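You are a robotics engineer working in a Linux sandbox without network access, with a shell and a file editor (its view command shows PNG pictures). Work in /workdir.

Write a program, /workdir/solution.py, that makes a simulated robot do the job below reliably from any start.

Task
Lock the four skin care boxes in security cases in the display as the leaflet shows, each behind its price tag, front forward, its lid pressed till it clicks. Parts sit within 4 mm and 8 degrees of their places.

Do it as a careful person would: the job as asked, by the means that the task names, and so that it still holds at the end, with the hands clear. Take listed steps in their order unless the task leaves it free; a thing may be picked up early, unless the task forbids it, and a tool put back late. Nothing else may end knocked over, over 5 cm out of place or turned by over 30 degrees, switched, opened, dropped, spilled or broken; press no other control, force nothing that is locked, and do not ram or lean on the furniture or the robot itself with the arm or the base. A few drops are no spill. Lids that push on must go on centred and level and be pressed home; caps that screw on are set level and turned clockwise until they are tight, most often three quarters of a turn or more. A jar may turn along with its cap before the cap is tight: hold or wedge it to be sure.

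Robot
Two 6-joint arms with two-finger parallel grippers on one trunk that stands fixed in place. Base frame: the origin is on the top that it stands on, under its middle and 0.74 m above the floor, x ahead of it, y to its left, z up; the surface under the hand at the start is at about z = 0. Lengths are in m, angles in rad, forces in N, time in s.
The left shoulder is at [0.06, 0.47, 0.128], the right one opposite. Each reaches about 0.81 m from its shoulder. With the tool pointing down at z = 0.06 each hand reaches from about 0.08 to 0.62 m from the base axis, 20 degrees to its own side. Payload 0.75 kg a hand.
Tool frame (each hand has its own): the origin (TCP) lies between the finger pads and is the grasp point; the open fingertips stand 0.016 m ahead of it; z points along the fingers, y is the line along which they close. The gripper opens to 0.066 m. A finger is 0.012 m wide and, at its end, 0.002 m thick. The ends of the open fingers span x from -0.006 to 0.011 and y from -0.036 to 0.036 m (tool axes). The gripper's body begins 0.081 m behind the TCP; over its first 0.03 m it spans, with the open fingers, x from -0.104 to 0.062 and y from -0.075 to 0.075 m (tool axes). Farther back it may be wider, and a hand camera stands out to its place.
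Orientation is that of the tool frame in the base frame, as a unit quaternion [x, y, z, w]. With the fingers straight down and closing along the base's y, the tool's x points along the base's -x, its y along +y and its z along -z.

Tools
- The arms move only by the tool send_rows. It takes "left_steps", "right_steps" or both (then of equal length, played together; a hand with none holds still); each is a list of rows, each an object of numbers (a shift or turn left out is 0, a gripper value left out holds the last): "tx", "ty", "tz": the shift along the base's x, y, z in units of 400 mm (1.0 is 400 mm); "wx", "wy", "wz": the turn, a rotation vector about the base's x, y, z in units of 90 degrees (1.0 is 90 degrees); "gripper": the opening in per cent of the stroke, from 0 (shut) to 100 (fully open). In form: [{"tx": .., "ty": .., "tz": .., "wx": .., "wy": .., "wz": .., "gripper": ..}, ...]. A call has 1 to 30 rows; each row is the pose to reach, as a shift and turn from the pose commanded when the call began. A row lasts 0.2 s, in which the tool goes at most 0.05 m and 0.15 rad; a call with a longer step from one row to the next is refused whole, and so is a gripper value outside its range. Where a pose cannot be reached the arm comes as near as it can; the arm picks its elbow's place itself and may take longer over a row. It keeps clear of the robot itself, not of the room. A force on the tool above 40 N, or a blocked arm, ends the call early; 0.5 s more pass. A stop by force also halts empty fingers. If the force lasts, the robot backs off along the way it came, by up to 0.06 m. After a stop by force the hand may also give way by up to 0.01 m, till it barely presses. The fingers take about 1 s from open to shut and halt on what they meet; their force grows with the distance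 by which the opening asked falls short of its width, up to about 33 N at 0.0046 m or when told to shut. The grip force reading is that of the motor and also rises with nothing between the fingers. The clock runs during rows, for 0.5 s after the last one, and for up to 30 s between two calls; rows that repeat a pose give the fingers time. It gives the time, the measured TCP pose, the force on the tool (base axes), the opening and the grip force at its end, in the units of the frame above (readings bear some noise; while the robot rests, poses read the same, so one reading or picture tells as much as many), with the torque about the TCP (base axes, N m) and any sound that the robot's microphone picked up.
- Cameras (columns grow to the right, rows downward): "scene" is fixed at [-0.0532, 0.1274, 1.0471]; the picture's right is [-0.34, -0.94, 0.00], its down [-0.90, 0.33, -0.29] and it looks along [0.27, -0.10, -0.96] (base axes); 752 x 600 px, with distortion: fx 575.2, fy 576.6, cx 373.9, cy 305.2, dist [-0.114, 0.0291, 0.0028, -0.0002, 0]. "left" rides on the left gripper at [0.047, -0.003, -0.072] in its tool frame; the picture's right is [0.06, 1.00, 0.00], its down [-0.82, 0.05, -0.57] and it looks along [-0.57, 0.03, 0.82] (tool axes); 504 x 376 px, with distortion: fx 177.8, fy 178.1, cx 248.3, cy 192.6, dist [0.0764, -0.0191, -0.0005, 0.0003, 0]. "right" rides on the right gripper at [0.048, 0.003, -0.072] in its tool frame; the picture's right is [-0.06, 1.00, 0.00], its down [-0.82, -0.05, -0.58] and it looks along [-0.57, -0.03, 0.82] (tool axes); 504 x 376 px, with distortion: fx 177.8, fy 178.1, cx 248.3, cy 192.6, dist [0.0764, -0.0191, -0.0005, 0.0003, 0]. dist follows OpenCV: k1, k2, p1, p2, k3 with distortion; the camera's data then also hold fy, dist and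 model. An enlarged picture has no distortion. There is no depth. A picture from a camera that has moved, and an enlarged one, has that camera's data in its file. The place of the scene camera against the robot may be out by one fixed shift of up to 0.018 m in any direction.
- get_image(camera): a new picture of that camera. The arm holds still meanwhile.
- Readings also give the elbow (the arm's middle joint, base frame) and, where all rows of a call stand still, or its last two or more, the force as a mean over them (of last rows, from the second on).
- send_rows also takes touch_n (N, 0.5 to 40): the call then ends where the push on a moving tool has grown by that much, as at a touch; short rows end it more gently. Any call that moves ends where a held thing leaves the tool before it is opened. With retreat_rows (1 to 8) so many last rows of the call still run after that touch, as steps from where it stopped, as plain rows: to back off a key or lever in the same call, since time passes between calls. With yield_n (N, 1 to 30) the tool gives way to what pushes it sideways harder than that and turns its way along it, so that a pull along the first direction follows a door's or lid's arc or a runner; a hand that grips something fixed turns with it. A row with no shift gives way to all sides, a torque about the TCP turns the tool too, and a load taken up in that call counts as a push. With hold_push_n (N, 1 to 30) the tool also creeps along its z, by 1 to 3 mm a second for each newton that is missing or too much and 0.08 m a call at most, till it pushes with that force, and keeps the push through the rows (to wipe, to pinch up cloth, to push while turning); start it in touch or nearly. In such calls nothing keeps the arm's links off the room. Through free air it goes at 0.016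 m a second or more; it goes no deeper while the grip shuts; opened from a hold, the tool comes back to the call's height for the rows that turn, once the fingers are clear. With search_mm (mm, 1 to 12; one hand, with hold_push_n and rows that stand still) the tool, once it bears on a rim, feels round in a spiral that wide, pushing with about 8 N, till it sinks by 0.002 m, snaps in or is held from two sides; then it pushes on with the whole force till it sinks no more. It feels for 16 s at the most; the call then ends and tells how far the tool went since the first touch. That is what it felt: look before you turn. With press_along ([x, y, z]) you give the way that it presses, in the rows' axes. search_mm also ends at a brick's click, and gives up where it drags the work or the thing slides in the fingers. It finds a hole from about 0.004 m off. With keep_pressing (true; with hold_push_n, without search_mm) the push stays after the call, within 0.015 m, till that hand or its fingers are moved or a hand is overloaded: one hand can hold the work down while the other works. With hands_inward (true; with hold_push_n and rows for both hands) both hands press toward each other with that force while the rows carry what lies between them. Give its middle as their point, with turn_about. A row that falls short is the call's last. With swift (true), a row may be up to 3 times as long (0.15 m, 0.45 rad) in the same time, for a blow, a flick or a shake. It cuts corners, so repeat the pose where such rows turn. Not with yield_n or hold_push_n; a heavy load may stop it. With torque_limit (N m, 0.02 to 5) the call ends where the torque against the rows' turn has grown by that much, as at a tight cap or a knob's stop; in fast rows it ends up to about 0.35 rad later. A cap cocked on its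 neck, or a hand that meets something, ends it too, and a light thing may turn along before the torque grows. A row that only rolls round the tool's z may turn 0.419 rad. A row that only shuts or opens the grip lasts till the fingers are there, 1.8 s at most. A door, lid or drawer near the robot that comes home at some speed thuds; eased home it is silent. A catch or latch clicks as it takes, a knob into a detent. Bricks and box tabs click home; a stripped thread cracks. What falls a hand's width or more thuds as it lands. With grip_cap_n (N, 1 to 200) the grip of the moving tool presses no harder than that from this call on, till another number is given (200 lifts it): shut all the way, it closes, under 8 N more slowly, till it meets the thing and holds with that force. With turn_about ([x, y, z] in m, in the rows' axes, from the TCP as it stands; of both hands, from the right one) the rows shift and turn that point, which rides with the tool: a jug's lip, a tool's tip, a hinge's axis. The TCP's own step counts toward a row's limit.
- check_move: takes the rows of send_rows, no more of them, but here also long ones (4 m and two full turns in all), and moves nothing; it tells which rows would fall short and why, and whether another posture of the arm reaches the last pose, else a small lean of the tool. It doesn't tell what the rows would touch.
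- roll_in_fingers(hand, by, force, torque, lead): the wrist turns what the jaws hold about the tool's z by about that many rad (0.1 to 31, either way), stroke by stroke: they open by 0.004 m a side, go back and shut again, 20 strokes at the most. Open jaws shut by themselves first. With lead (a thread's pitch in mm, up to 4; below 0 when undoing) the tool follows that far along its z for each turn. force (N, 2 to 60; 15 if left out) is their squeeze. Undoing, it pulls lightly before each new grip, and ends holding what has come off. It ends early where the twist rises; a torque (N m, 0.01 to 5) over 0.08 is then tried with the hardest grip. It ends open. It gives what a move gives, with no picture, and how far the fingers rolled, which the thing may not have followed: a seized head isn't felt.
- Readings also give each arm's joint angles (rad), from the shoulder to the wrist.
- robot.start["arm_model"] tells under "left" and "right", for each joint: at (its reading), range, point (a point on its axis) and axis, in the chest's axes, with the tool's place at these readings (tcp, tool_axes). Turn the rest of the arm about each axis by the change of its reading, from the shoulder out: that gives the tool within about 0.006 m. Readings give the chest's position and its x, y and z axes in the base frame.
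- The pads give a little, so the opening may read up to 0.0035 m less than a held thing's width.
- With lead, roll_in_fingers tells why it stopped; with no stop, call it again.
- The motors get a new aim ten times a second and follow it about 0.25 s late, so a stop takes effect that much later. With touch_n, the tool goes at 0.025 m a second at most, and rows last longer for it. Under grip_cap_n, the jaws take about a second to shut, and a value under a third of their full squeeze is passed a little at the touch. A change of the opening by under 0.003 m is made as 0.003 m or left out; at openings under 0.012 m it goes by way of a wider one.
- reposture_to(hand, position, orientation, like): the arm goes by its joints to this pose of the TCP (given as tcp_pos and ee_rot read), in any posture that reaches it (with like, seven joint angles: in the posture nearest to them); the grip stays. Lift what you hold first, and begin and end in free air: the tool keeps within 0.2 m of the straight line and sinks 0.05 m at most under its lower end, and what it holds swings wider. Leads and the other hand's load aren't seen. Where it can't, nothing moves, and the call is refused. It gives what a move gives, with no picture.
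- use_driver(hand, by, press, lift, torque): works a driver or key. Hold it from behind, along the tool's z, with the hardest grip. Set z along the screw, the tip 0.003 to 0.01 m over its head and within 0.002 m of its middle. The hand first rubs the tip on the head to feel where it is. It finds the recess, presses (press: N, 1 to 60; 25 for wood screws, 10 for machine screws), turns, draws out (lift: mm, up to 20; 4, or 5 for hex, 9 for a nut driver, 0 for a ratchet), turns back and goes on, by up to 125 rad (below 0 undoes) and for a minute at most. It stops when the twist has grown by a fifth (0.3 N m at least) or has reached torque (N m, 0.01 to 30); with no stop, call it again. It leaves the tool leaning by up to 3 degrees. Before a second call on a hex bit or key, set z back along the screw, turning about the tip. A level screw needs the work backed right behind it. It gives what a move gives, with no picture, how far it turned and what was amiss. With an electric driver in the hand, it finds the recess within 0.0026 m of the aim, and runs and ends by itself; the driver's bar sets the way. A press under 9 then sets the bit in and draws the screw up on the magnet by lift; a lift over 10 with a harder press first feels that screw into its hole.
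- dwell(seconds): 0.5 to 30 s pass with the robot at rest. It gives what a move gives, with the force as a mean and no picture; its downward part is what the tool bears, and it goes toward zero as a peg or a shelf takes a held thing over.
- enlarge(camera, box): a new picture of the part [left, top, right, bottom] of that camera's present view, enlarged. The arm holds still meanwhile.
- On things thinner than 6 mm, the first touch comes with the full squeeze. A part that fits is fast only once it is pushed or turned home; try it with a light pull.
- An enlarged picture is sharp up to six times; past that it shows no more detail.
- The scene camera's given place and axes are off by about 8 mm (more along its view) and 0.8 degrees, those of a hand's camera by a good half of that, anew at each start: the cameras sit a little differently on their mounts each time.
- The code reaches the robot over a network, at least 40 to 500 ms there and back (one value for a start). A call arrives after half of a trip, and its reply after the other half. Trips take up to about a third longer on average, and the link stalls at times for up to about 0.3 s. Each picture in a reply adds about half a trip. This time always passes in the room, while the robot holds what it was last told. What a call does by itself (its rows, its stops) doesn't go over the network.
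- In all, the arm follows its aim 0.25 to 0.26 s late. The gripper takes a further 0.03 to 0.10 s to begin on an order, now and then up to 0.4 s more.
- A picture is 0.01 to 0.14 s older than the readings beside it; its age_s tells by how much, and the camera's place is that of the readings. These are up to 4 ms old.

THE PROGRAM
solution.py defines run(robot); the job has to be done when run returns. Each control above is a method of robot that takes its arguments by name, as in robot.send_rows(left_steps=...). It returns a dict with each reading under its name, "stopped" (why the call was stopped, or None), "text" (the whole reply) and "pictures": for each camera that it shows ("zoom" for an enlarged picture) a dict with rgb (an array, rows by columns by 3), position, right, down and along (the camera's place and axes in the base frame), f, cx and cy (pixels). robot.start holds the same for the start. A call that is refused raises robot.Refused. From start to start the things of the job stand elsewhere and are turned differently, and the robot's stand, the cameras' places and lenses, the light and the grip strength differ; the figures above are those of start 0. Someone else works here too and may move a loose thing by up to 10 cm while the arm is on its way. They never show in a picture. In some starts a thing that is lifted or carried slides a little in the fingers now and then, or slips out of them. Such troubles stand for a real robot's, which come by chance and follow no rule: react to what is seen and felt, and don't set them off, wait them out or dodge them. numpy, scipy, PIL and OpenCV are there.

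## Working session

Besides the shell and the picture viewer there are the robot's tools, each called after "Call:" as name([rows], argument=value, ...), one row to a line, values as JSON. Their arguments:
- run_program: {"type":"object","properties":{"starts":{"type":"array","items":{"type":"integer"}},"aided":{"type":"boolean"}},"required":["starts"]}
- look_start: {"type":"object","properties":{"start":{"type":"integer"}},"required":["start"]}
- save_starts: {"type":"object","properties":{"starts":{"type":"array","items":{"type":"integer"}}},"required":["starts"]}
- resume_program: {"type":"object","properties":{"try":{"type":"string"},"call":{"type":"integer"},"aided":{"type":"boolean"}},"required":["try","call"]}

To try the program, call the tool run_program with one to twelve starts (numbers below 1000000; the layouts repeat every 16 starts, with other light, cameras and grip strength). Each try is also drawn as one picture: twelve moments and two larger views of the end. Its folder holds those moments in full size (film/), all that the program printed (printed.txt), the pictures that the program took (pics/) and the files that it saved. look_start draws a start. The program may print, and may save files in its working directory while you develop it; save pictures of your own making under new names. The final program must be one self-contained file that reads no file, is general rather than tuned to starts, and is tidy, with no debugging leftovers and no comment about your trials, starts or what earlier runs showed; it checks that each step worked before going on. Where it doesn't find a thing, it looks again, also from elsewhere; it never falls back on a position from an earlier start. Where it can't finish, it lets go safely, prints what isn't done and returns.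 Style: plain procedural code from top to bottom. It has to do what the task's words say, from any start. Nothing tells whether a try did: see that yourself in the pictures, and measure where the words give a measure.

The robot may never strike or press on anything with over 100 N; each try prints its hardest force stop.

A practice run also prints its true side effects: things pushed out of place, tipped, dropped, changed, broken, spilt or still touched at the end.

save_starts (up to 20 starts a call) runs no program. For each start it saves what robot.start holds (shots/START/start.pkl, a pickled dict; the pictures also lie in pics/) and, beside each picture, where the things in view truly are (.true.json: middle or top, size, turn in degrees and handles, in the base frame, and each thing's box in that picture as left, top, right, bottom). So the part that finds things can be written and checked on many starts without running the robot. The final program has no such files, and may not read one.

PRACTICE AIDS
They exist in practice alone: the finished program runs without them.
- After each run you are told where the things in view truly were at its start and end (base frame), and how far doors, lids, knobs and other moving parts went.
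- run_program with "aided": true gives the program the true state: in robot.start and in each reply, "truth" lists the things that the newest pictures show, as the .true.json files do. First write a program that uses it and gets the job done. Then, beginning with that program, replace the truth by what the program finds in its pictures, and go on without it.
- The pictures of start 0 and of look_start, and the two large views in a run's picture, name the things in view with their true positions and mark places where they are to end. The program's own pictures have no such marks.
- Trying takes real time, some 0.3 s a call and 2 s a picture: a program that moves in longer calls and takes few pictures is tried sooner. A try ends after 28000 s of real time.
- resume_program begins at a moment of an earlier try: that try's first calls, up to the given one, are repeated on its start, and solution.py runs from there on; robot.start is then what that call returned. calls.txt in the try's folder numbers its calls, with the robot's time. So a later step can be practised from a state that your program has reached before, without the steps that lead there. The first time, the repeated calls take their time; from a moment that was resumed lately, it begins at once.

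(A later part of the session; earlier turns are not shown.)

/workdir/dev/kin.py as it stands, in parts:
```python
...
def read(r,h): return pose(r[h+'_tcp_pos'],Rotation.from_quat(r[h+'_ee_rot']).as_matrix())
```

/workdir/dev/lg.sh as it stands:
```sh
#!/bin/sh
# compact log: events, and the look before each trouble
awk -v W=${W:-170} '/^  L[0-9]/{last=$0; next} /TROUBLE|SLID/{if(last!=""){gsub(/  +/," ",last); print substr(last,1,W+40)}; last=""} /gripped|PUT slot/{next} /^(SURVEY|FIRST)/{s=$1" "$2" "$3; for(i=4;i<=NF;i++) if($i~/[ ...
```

View /tmp/a.png

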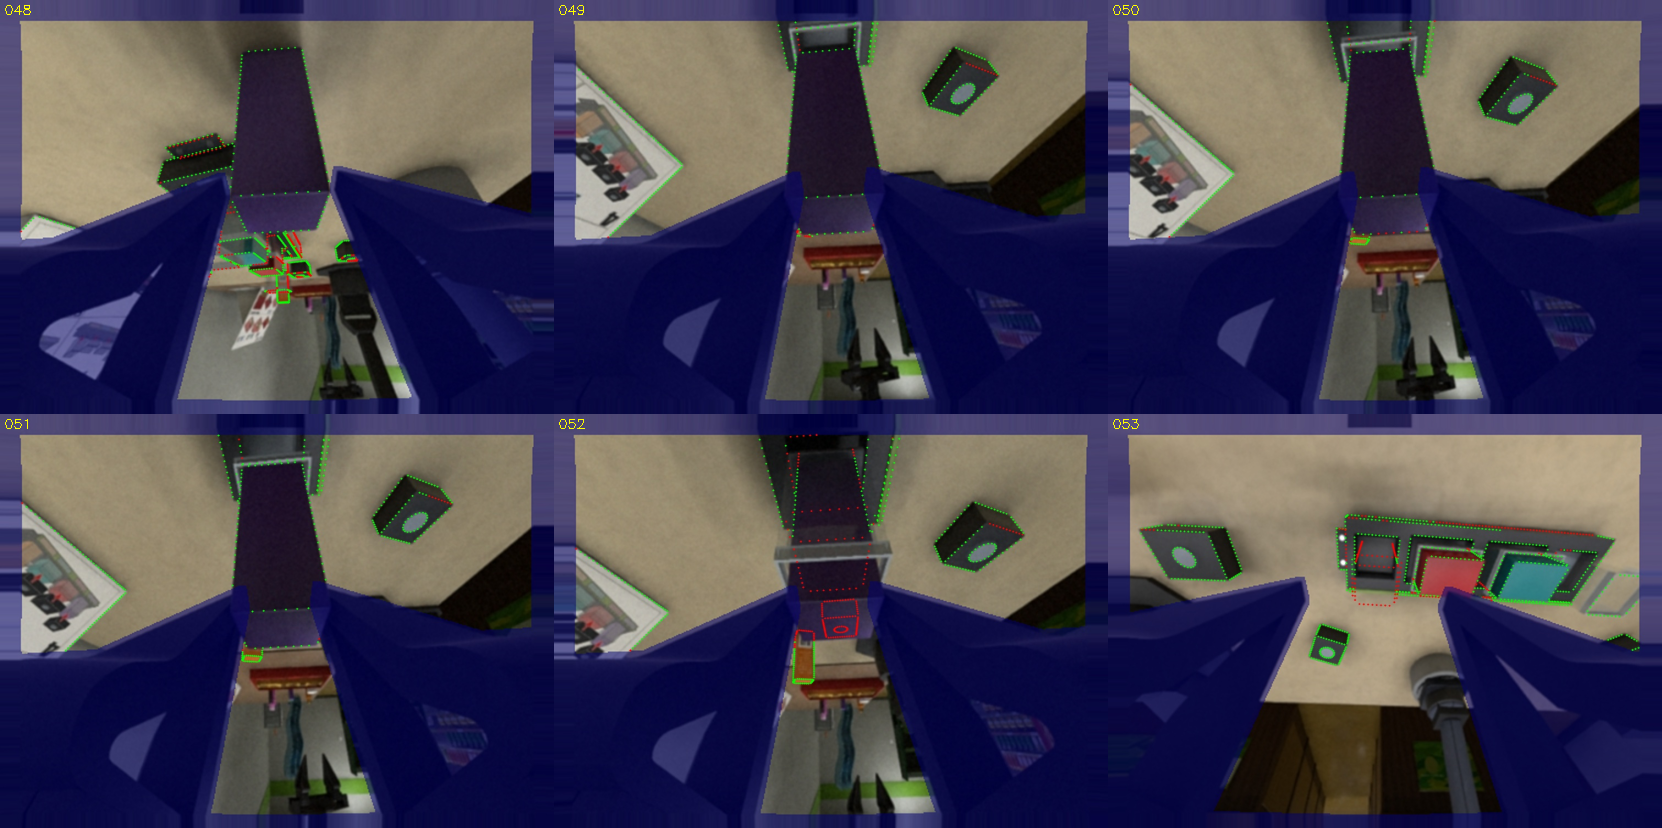

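```bash
cd /workdir && python - <<'E'
import pickle
for n,name,kw,r in pickle.load(open('runs/014_start32/moves.pkl','rb')):
    if n in(134,135,136,138,139): print(n,r['right_width'],r['right_grip_force'],r['right_tcp_pos'])
E
dev/lg.sh 014_start34 | grep -v VISIT | head -30; echo; dev/lg.sh 014_start35 | grep -v VISIT | head -24; grep -h "PRESS\|heard" runs/014_*/log.txt | cut -c1-200
```

```text
134 0.033 33.1 [0.2121, 0.1307, 0.1144]
135 0.036 0.1 [0.2128, 0.1319, 0.1137]
136 0.036 0.0 [0.2123, 0.1301, 0.1469]
138 0.036 0.1 [0.2128, 0.1303, 0.1516]
139 0.036 0.2 [0.2125, 0.1291, 0.1581]
FIRST d(265,10,13) nc(384,-353,31) ['serum', 'wide lid']
  FOUND wide lid [ 0.252 -0.028  0.017] [ 0.  0. -1.] 0.72
  FOUND serum [ 0.262 -0.203  0.049] [-0. -0.  1.] 0.75
PICK #22 t=56 wide case [0.394 0.216 0.025] left tilt 0 cost 1.0 slot 1 
PICK #42 t=83 tall case [0.373 0.376 0.043] left tilt -0 cost 0.0 slot 0 
PICK #59 t=109 tall case [ 0.343 -0.218  0.043] right tilt 0 cost 0.0 slot 3 
PICK #78 t=143 wide case [ 0.372 -0.014  0.025] right tilt -0 cost 11.0 DETOUR [ 0.4   -0.16   0.025] 
PICK #89 t=160 wide case [ 0.399 -0.16   0.025] right tilt 0 cost 11.0 DETOUR [ 0.4   -0.16   0.025] 
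PICK #102 t=175 wide case [ 0.4   -0.16   0.025] right tilt 0 cost 11.0 DETOUR [ 0.4   -0.16   0.025] 
PICK #113 t=188 wide case [ 0.4   -0.161  0.025] right tilt 0 cost 11.0 DETOUR [ 0.4   -0.16   0.025] 
PICK #124 t=201 wide case [ 0.4   -0.16   0.025] right tilt -0 cost 11.0 DETOUR [ 0.4   -0.16   0.025] 
PICK #135 t=214 wide case [ 0.399 -0.16   0.025] right tilt 0 cost 11.0 DETOUR [ 0.4   -0.16   0.025] 
PICK #146 t=227 wide case [ 0.399 -0.161  0.025] right tilt -0 cost 11.0 DETOUR [ 0.4   -0.16   0.025] 
PICK #157 t=240 wide case [ 0.4   -0.16   0.025] right tilt -0 cost 11.0 DETOUR [ 0.4   -0.16   0.025] 
 L059 #164 t=248 r FAIL 0.1s arm[ -0.0 -0.0 0.0 | 0.01 -0.00 0.01] inhand[ 0.0 0.0 0.0 | 0.00 0.00 0.00] goal[ -0.0 0.4 14.1 | 0.11 -0.08 0.06] nc:0.71/7 *wc:0.90/92
  TROUBLE the wide case is not seen where it was
PICK #173 t=260 wide case [ 0.4   -0.159  0.025] right tilt 0 cost 11.0 DETOUR [ 0.4   -0.16   0.025] 
 L065 #180 t=268 r FAIL 0.1s arm[ 0.0 0.0 0.0 |-0.00 -0.00 0.01] inhand[ 0.0 0.0 0.0 | 0.00 0.00 0.00] goal[ 1.3 0.5 14.4 | 0.03 -0.01 -0.21] nc:0.86/7 *wc:0.89/90
  TROUBLE the wide case is not seen where it was
 L067 #185 t=275 r FAIL 0.1s arm[ -0.1 -0.0 -0.1 | 0.09 -0.05 -0.01] inhand[ 0.0 0.0 0.0 | 0.00 0.00 0.00] goal[ -0.7 0.5 14.1 |-0.10 -0.02 -0.25] nc:0.86/7 *wc:0.89/90
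  TROUBLE the wide case is not seen where it was
PICK #194 t=285 wide case [ 0.4   -0.161  0.025] right tilt 0 cost 11.0 DETOUR [ 0.4   -0.16   0.025] 
PICK #205 t=298 wide case [ 0.4   -0.16   0.025] right tilt -0 cost 11.0 DETOUR [ 0.4   -0.16   0.025] 
PICK #216 t=311 wide case [ 0.4   -0.159  0.025] right tilt -0 cost 11.0 DETOUR [ 0.4   -0.16   0.025] 
PICK #227 t=325 wide case [ 0.4   -0.16   0.025] right tilt -0 cost 11.0 DETOUR [ 0.4   -0.16   0.025] 
PICK #238 t=338 wide case [ 0.4   -0.16   0.025] right tilt -0 cost 11.0 DETOUR [ 0.4   -0.16   0.025] 
PICK #249 t=351 wide case [ 0.4   -0.16   0.025] right tilt 0 cost 11.0 DETOUR [ 0.4   -0.16   0.025] 
PICK #260 t=363 wide case [ 0.4   -0.16   0.025] right tilt -0 cost 11.0 DETOUR [ 0.4   -0.16   0.025] 
 L097 #267 t=371 r FAIL 0.1s arm[ 0.0 -0.0 0.0 |-0.01 0.01 0.00] inhand[ 0.0 0.0 0.0 | 0.00 0.00 0.00] goal[ 0.2 -0.3 15.5 | 0.09 0.15 0.09] nc:0.71/7 *wc:0.93/91
  TROUBLE the wide case is not seen where it was

FIRST d(265,59,13) s(158,-131,49) []
PICK #11 t=6 wide case [0.371 0.293 0.025] left tilt 0 cost 1.0 slot 1 
PICK #28 t=38 wide case [ 0.365 -0.006  0.025] left tilt 0 cost 1.1 slot 2 
PICK #51 t=81 tall case [0.383 0.41  0.043] left tilt 0 cost 0.0 slot 0 
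   #58 t=96 send_rows STOPPED stopped in row 5 (left hand): the held thing left the tool; the commanded pose is now the measured one 
 L020 #56 t=91 l ok 0.1s arm[ 0.0 -0.1 -0.4 |-0.10 0.04 -0.02] d:0.44/46 nc:1.00/8 dc:1.00/36 sf:1.00/30 wl:1.00/28 tc:0.85/72 wc:0.04/8
  TROUBLE the left arm fell short: stopped in row 5 (left hand): the held thing left the tool; the commanded pose is now the measured one
  FOUND tall case [ 0.065 -0.605  0.043] [0. 0. 1.] 0.51
SURVEY #65 0.6s []
PICK #65 t=107 tall case [ 0.231 -0.201  0.043] right tilt 0 cost 0.0 slot 3 
PICK #83 t=135 tall case [ 0.065 -0.605  0.043] right tilt 0 cost 2.0 DETOUR [0.14  0.    0.043] 
 L028 #85 t=145 r FAIL 0.1s arm[ 0.2 0.1 0.2 |-0.05 0.09 0.11] tc:0.26/65
  TROUBLE the tall case is not seen where it was
  FOUND tall case [ 0.068 -0.603  0.043] [ 0. -0.  1.] 0.54
SURVEY #91 0.6s []
PICK #92 t=151 tall case [ 0.068 -0.603  0.043] right tilt -0 cost 2.0 DETOUR [0.14  0.    0.043] 
 L029 #94 t=158 r FAIL 0.1s arm[ 0.0 0.0 0.0 |-0.00 0.00 0.00] tc:0.26/65
  TROUBLE the tall case is not seen where it was
  FOUND tall case [ 0.068 -0.604  0.043] [ 0. -0.  1.] 0.54
SURVEY #100 0.6s []
PICK #101 t=164 tall case [ 0.068 -0.604  0.043] right tilt -0 cost 2.0 DETOUR [0.14  0.    0.043] 
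 L030 #103 t=171 r FAIL 0.1s arm[ 0.0 0.0 0.0 |-0.00 0.00 0.00] tc:0.26/65
  TROUBLE the tall case is not seen where it was
  FOUND tall case [ 0.068 -0.604  0.043] [ 0. -0.  1.] 0.54
   #193 t=311 send_rows   heard: snap
  PRESS [ 5  0 22] [ 8 -1 37]* [-1  0  4]
   #228 t=355 send_rows   heard: snap
  PRESS [ 2 -1 22]* [-4  0  2]
   #257 t=399 send_rows   heard: snap
  PRESS [ 5  0 20] [12 -1 34]* [-5  0  0]
   #225 t=362 send_rows   heard: snap
  PRESS [ 8  0 26]* [-4  1  4]
   #252 t=400 send_rows   heard: snap
  PRESS [ 0 -1 23]* [0 0 8]
```

```bash
cd /workdir && ls runs/014_start35/pics | grep -v json | grep "scene\|zoom" | head -20 | tr '\n' ' '; ls runs/014_start34/pics | grep -v json | head -12| tr '\n' ' '; ls runs/014_start34/pics | head -5; python - <<'E'
import cv2,glob,numpy as np
a=cv2.imread(sorted(glob.glob('/workdir/runs/014_start34/pics/*scene.png'))[0]); b=cv2.imread(sorted(glob.glob('/workdir/runs/014_start35/pics/*scene.png'))[1])
cv2.imwrite('/tmp/a.png',np.clip(np.hstack([a,b])*1.3,0,255).astype(np.uint8))
E
```

```text
000_scene.png 004_scene.png 005_zoom.png 006_zoom.png 007_zoom.png 008_zoom.png 009_zoom.png 010_zoom.png 012_zoom.png 013_zoom.png 080_scene.png 081_zoom.png 110_scene.png 111_zoom.png 112_zoom.png 120_scene.png 121_zoom.png 122_zoom.png 130_scene.png 131_zoom.png 000_left.png 000_right.png 000_scene.png 004_scene.png 005_zoom.png 006_zoom.png 007_zoom.png 008_zoom.png 009_zoom.png 010_zoom.png 014_left.png 021_right.png 000_left.json
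000_left.png
000_right.json
000_right.png
000_scene.json
```

View /tmp/a.png

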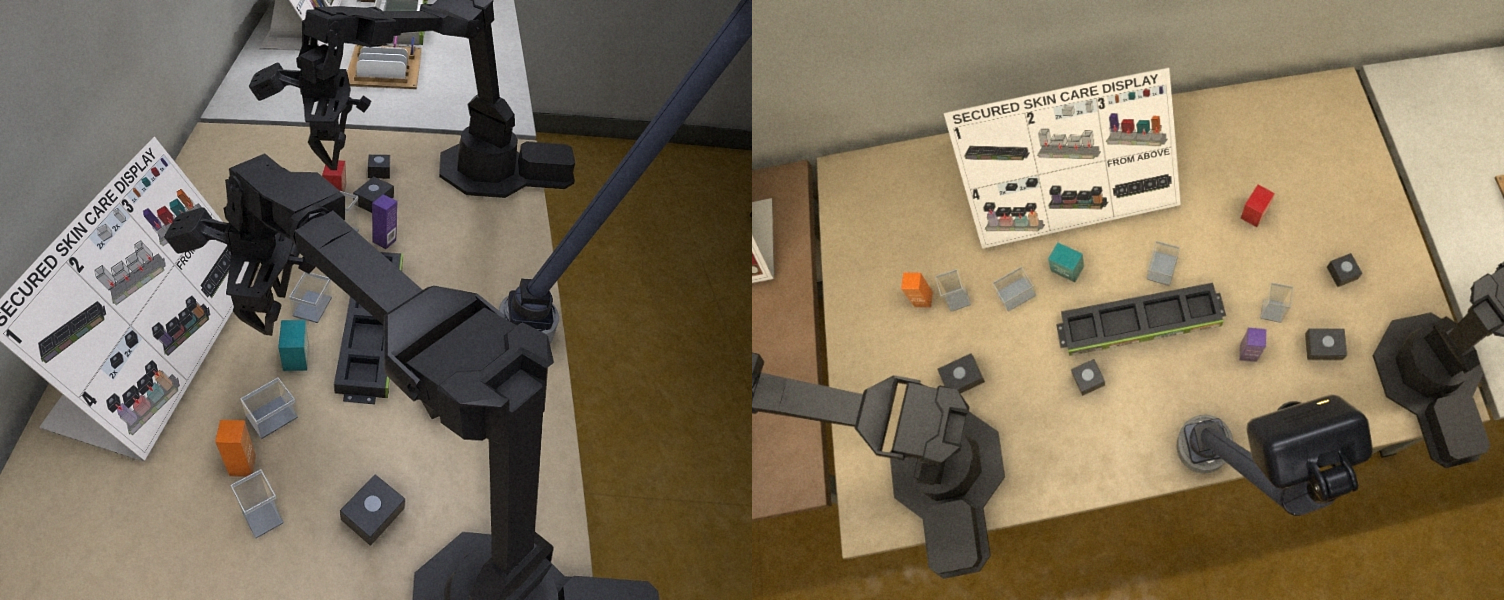

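```bash
cd /workdir && python - <<'E'
import cv2,glob,numpy as np
a=cv2.imread('/workdir/runs/014_start34/pics/004_scene.png'); b=cv2.imread('/workdir/runs/014_start35/pics/080_scene.png')
cv2.imwrite('/tmp/a.png',np.clip(np.hstack([a,b])*1.3,0,255).astype(np.uint8))
import json
for f in sorted(glob.glob('/workdir/shots/*/pics/000_scene.json'),key=lambda f:int(f.split('/')[3]))+sorted(glob.glob('/workdir/runs/007*/pics/000_scene.json'))+sorted(glob.glob('/workdir/runs/014*/pics/000_scene.json')):
    d=json.load(open(f)); print(f.split('/')[3],np.round(d['position'],2),round(d['f']),end=' | ')
E
```

```text
0 [-0.05  0.13  1.05] 575 | 1 [-0.3   0.43  0.81] 643 | 2 [-0.04  0.2   1.04] 548 | 3 [-0.09  0.12  1.03] 653 | 4 [-0.19  0.05  1.36] 732 | 5 [-0.22 -0.13  1.33] 732 | 6 [ 0.08 -0.09  1.07] 669 | 7 [-0.04 -0.1   1.03] 573 | 8 [-0.05 -0.24  1.35] 732 | 9 [-0.07  0.16  1.04] 542 | 10 [-0.12 -0.14  0.99] 544 | 11 [-0.13  0.08  1.04] 627 | 12 [-0.17 -0.12  1.39] 732 | 13 [-0.17 -0.33  1.33] 732 | 14 [ 0.02 -0.26  1.06] 539 | 15 [ 0.02 -0.22  1.06] 568 | 007_start18 [0.08 0.12 1.09] 591 | 007_start19 [-0.04  0.24  1.03] 514 | 007_start20 [ 0.01 -0.32  1.36] 732 | 007_start21 [-0.06  0.09  1.04] 625 | 007_start22 [0.08 0.09 1.07] 640 | 007_start23 [-0.18 -0.11  1.35] 732 | 007_start24 [-0.02  0.21  1.02] 542 | 007_start25 [-0.15 -0.1   1.02] 631 | 014_start32 [-0.28 -0.05  1.35] 732 | 014_start33 [-0.02 -0.26  1.05] 578 | 014_start34 [0.19 0.69 0.78] 603 | 014_start35 [-0.2   0.18  1.35] 732 | 
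```

View /tmp/a.png

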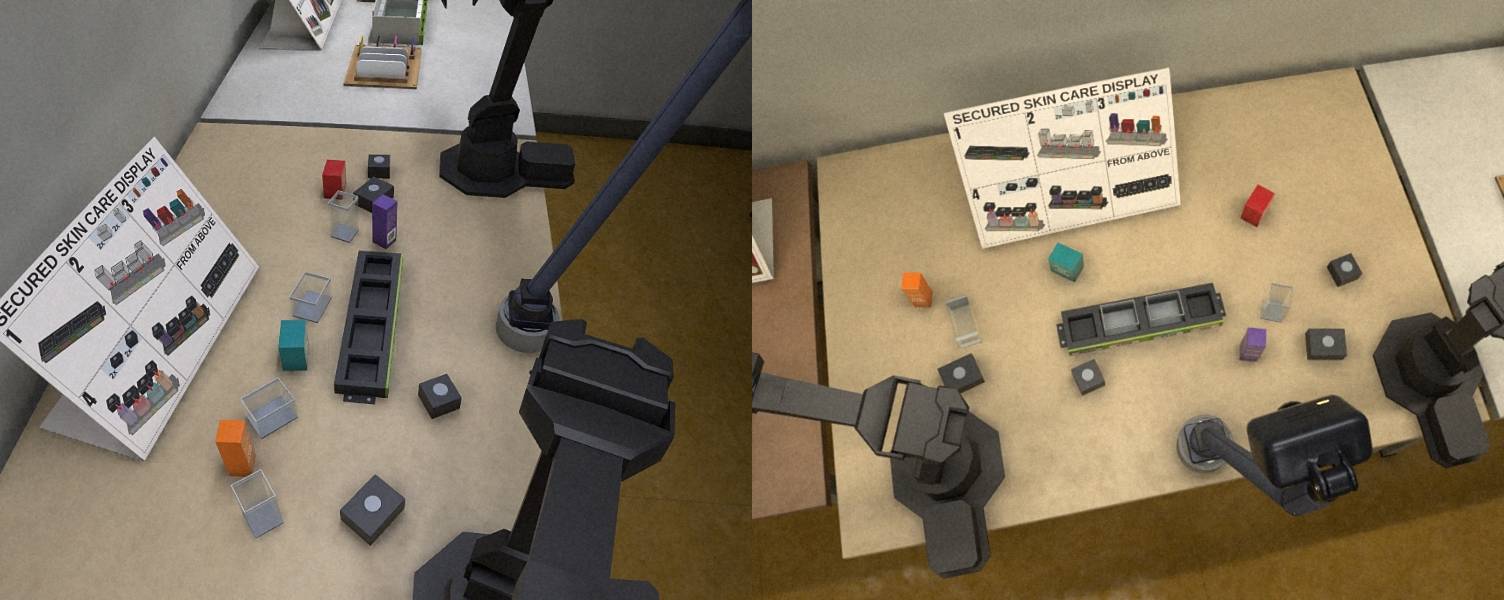

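```bash
cd /workdir && cat > dev/t1.py <<'E'
exec(open('/workdir/dev/lib.py').read())
st,hand,P,focus,truth=pickle.load(open('runs/014_start35/looks/028.pkl','rb'))
import glob
for f in sorted(glob.glob('runs/014_start35/looks/*.pkl'))[20:]:
    st,hand,P,focus,truth=pickle.load(open(f,'rb'))
    T=truth['things'] if isinstance(truth,dict) and 'things' in truth else truth
    hit=[t for t in (T if isinstance(T,list) else sum(T.values(),[])) if 'tall security' in t['name'] and t['centre'][2]<0.03]
    if hit: print(f[-7:],hand,hit[0]); 
E
python dev/t1.py | cut -c1-330 | head -8; ls runs/014_start35/pics | head -12 | tr '\n' ' '; cat runs/014_start34/pics/004_scene.json | tr -d ' \n' | cut -c1-500; cat dev/data.py dev/s4.py
```

```text
021.pkl right {'name': 'tall security case', 'centre': [0.324, 0.401, 0.021], 'size': [0.042, 0.042, 0.086], 'yaw': -82.0, 'tilt': 90, 'foot_top_z': [0.0, 0.042]}
022.pkl right {'name': 'tall security case', 'centre': [0.324, 0.401, 0.021], 'size': [0.042, 0.042, 0.086], 'yaw': -82.0, 'tilt': 90, 'foot_top_z': [0.0, 0.042]}
023.pkl right {'name': 'tall security case', 'centre': [0.324, 0.401, 0.021], 'size': [0.042, 0.042, 0.086], 'yaw': -82.0, 'tilt': 90, 'foot_top_z': [0.0, 0.042]}
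024.pkl right {'name': 'tall security case', 'centre': [0.324, 0.401, 0.021], 'size': [0.042, 0.042, 0.086], 'yaw': -82.0, 'tilt': 90, 'foot_top_z': [0.0, 0.042]}
025.pkl right {'name': 'tall security case', 'centre': [0.324, 0.401, 0.021], 'size': [0.042, 0.042, 0.086], 'yaw': -82.0, 'tilt': 90, 'foot_top_z': [0.0, 0.042]}
026.pkl right {'name': 'tall security case', 'centre': [0.324, 0.401, 0.021], 'size': [0.042, 0.042, 0.086], 'yaw': -82.0, 'tilt': 90, 'foot_top_z': [0.0, 0.042]}
027.pkl right {'name': 'tall security case', 'centre': [0.324, 0.401, 0.021], 'size': [0.042, 0.042, 0.086], 'yaw': -82.0, 'tilt': 90, 'foot_top_z': [0.0, 0.042]}
028.pkl right {'name': 'tall security case', 'centre': [0.324, 0.401, 0.021], 'size': [0.042, 0.042, 0.086], 'yaw': -82.0, 'tilt': 90, 'foot_top_z': [0.0, 0.042]}
000_left.json 000_left.png 000_right.json 000_right.png 000_scene.json 000_scene.png 004_scene.json 004_scene.png 005_zoom.json 005_zoom.png 006_zoom.json 006_zoom.png {"position":[0.1862,0.6937,0.7796],"right":[-0.9929,-0.1188,0.0],"down":[-0.0882,0.7374,-0.6697],"along":[0.0796,-0.6649,-0.7427],"f":603.2,"cx":373.9,"cy":305.2,"fy":604.7,"dist":[-0.114,0.0291,0.0028,-0.0002,0],"model":"radial","age_s":0.06}
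from lib import *
def scenes():
    for s in range(18,26):
        L=pickle.load(open(f'/workdir/runs/007_start{s}/log.pkl','rb'))
        yield s,L['scene'],L['start']['truth'],L['zooms']
def true_cam(P,things):
    cam=P['given']
    es=[visible_edges(P,cam,t,things) for t in things]
    sh,sc=best_shifts(P,es,30,2,1)[0]
    cam=swung(P,cam,np.concatenate([e['uv'] for e in es]).mean(0),sh)
    return fit([P],dict(pose=cam,prior=P['given'],cov=spread(10,1)),things)
import sys; sys.path.insert(0,'/workdir/dev')
import lib
from data import *
lib.DEBUG=len(sys.argv)>1
ALL=[k for k,n in COUNT.items() for _ in range(n)]
ims=[]
def items():
    for s,raw,truth,zooms in scenes(): yield s,raw,truth
    for s in range(16):
        S=pickle.load(open(f'shots/{s}/start.pkl','rb')); yield s,S['pictures']['scene'],None
for s,raw,truth in items():
    if len(sys.argv)>1 and str(s) not in sys.argv[1:]: continue
    if truth is None:
        truth=json.load(open(f'shots/{s}/pics/000_scene.true.json')); truth=truth if isinstance(truth,list) else truth['things']
    P=prepare(raw); t0=time.time(); f=search(P,dict(pose=P['given'],cov=spread(12,0.8)),ALL,[]); dt=time.time()-t0
    tt=true_things(truth); msg=[]
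    for t in f:
        if t['kind'] in('leaflet','display'): msg.append('%s %.2f'%(t['kind'][:4],t['merit'])); continue
        c=[u for u in tt if u['kind']==t['kind'] and norm(u['pose'][:2,3]-t['pose'][:2,3])<0.05]
        if not c: msg.append('FALSE %s %s %.2f'%(t['kind'],t['pose'][:2,3],t['merit'])); continue
        per=90 if SIZE[t['kind']][0]==SIZE[t['kind']][1] else 180
        dy=(offset(t['pose'],c[0]['pose'])[5]/DEG+per/2)%per-per/2
        msg.append(('%.2f'%t['merit'])+('' if abs(dy)<5 else '(%s YAW %.0f)'%(t['kind'],dy))); tt=[u for u in tt if u is not c[0]]
    print(s,'%.1fs'%dt,' '.join(msg),'MISSED',[u['kind'] for u in tt])
    ims.append(draw(P,P['given'],f,1))
grid(ims[:6],3,'view/f1.png')
```

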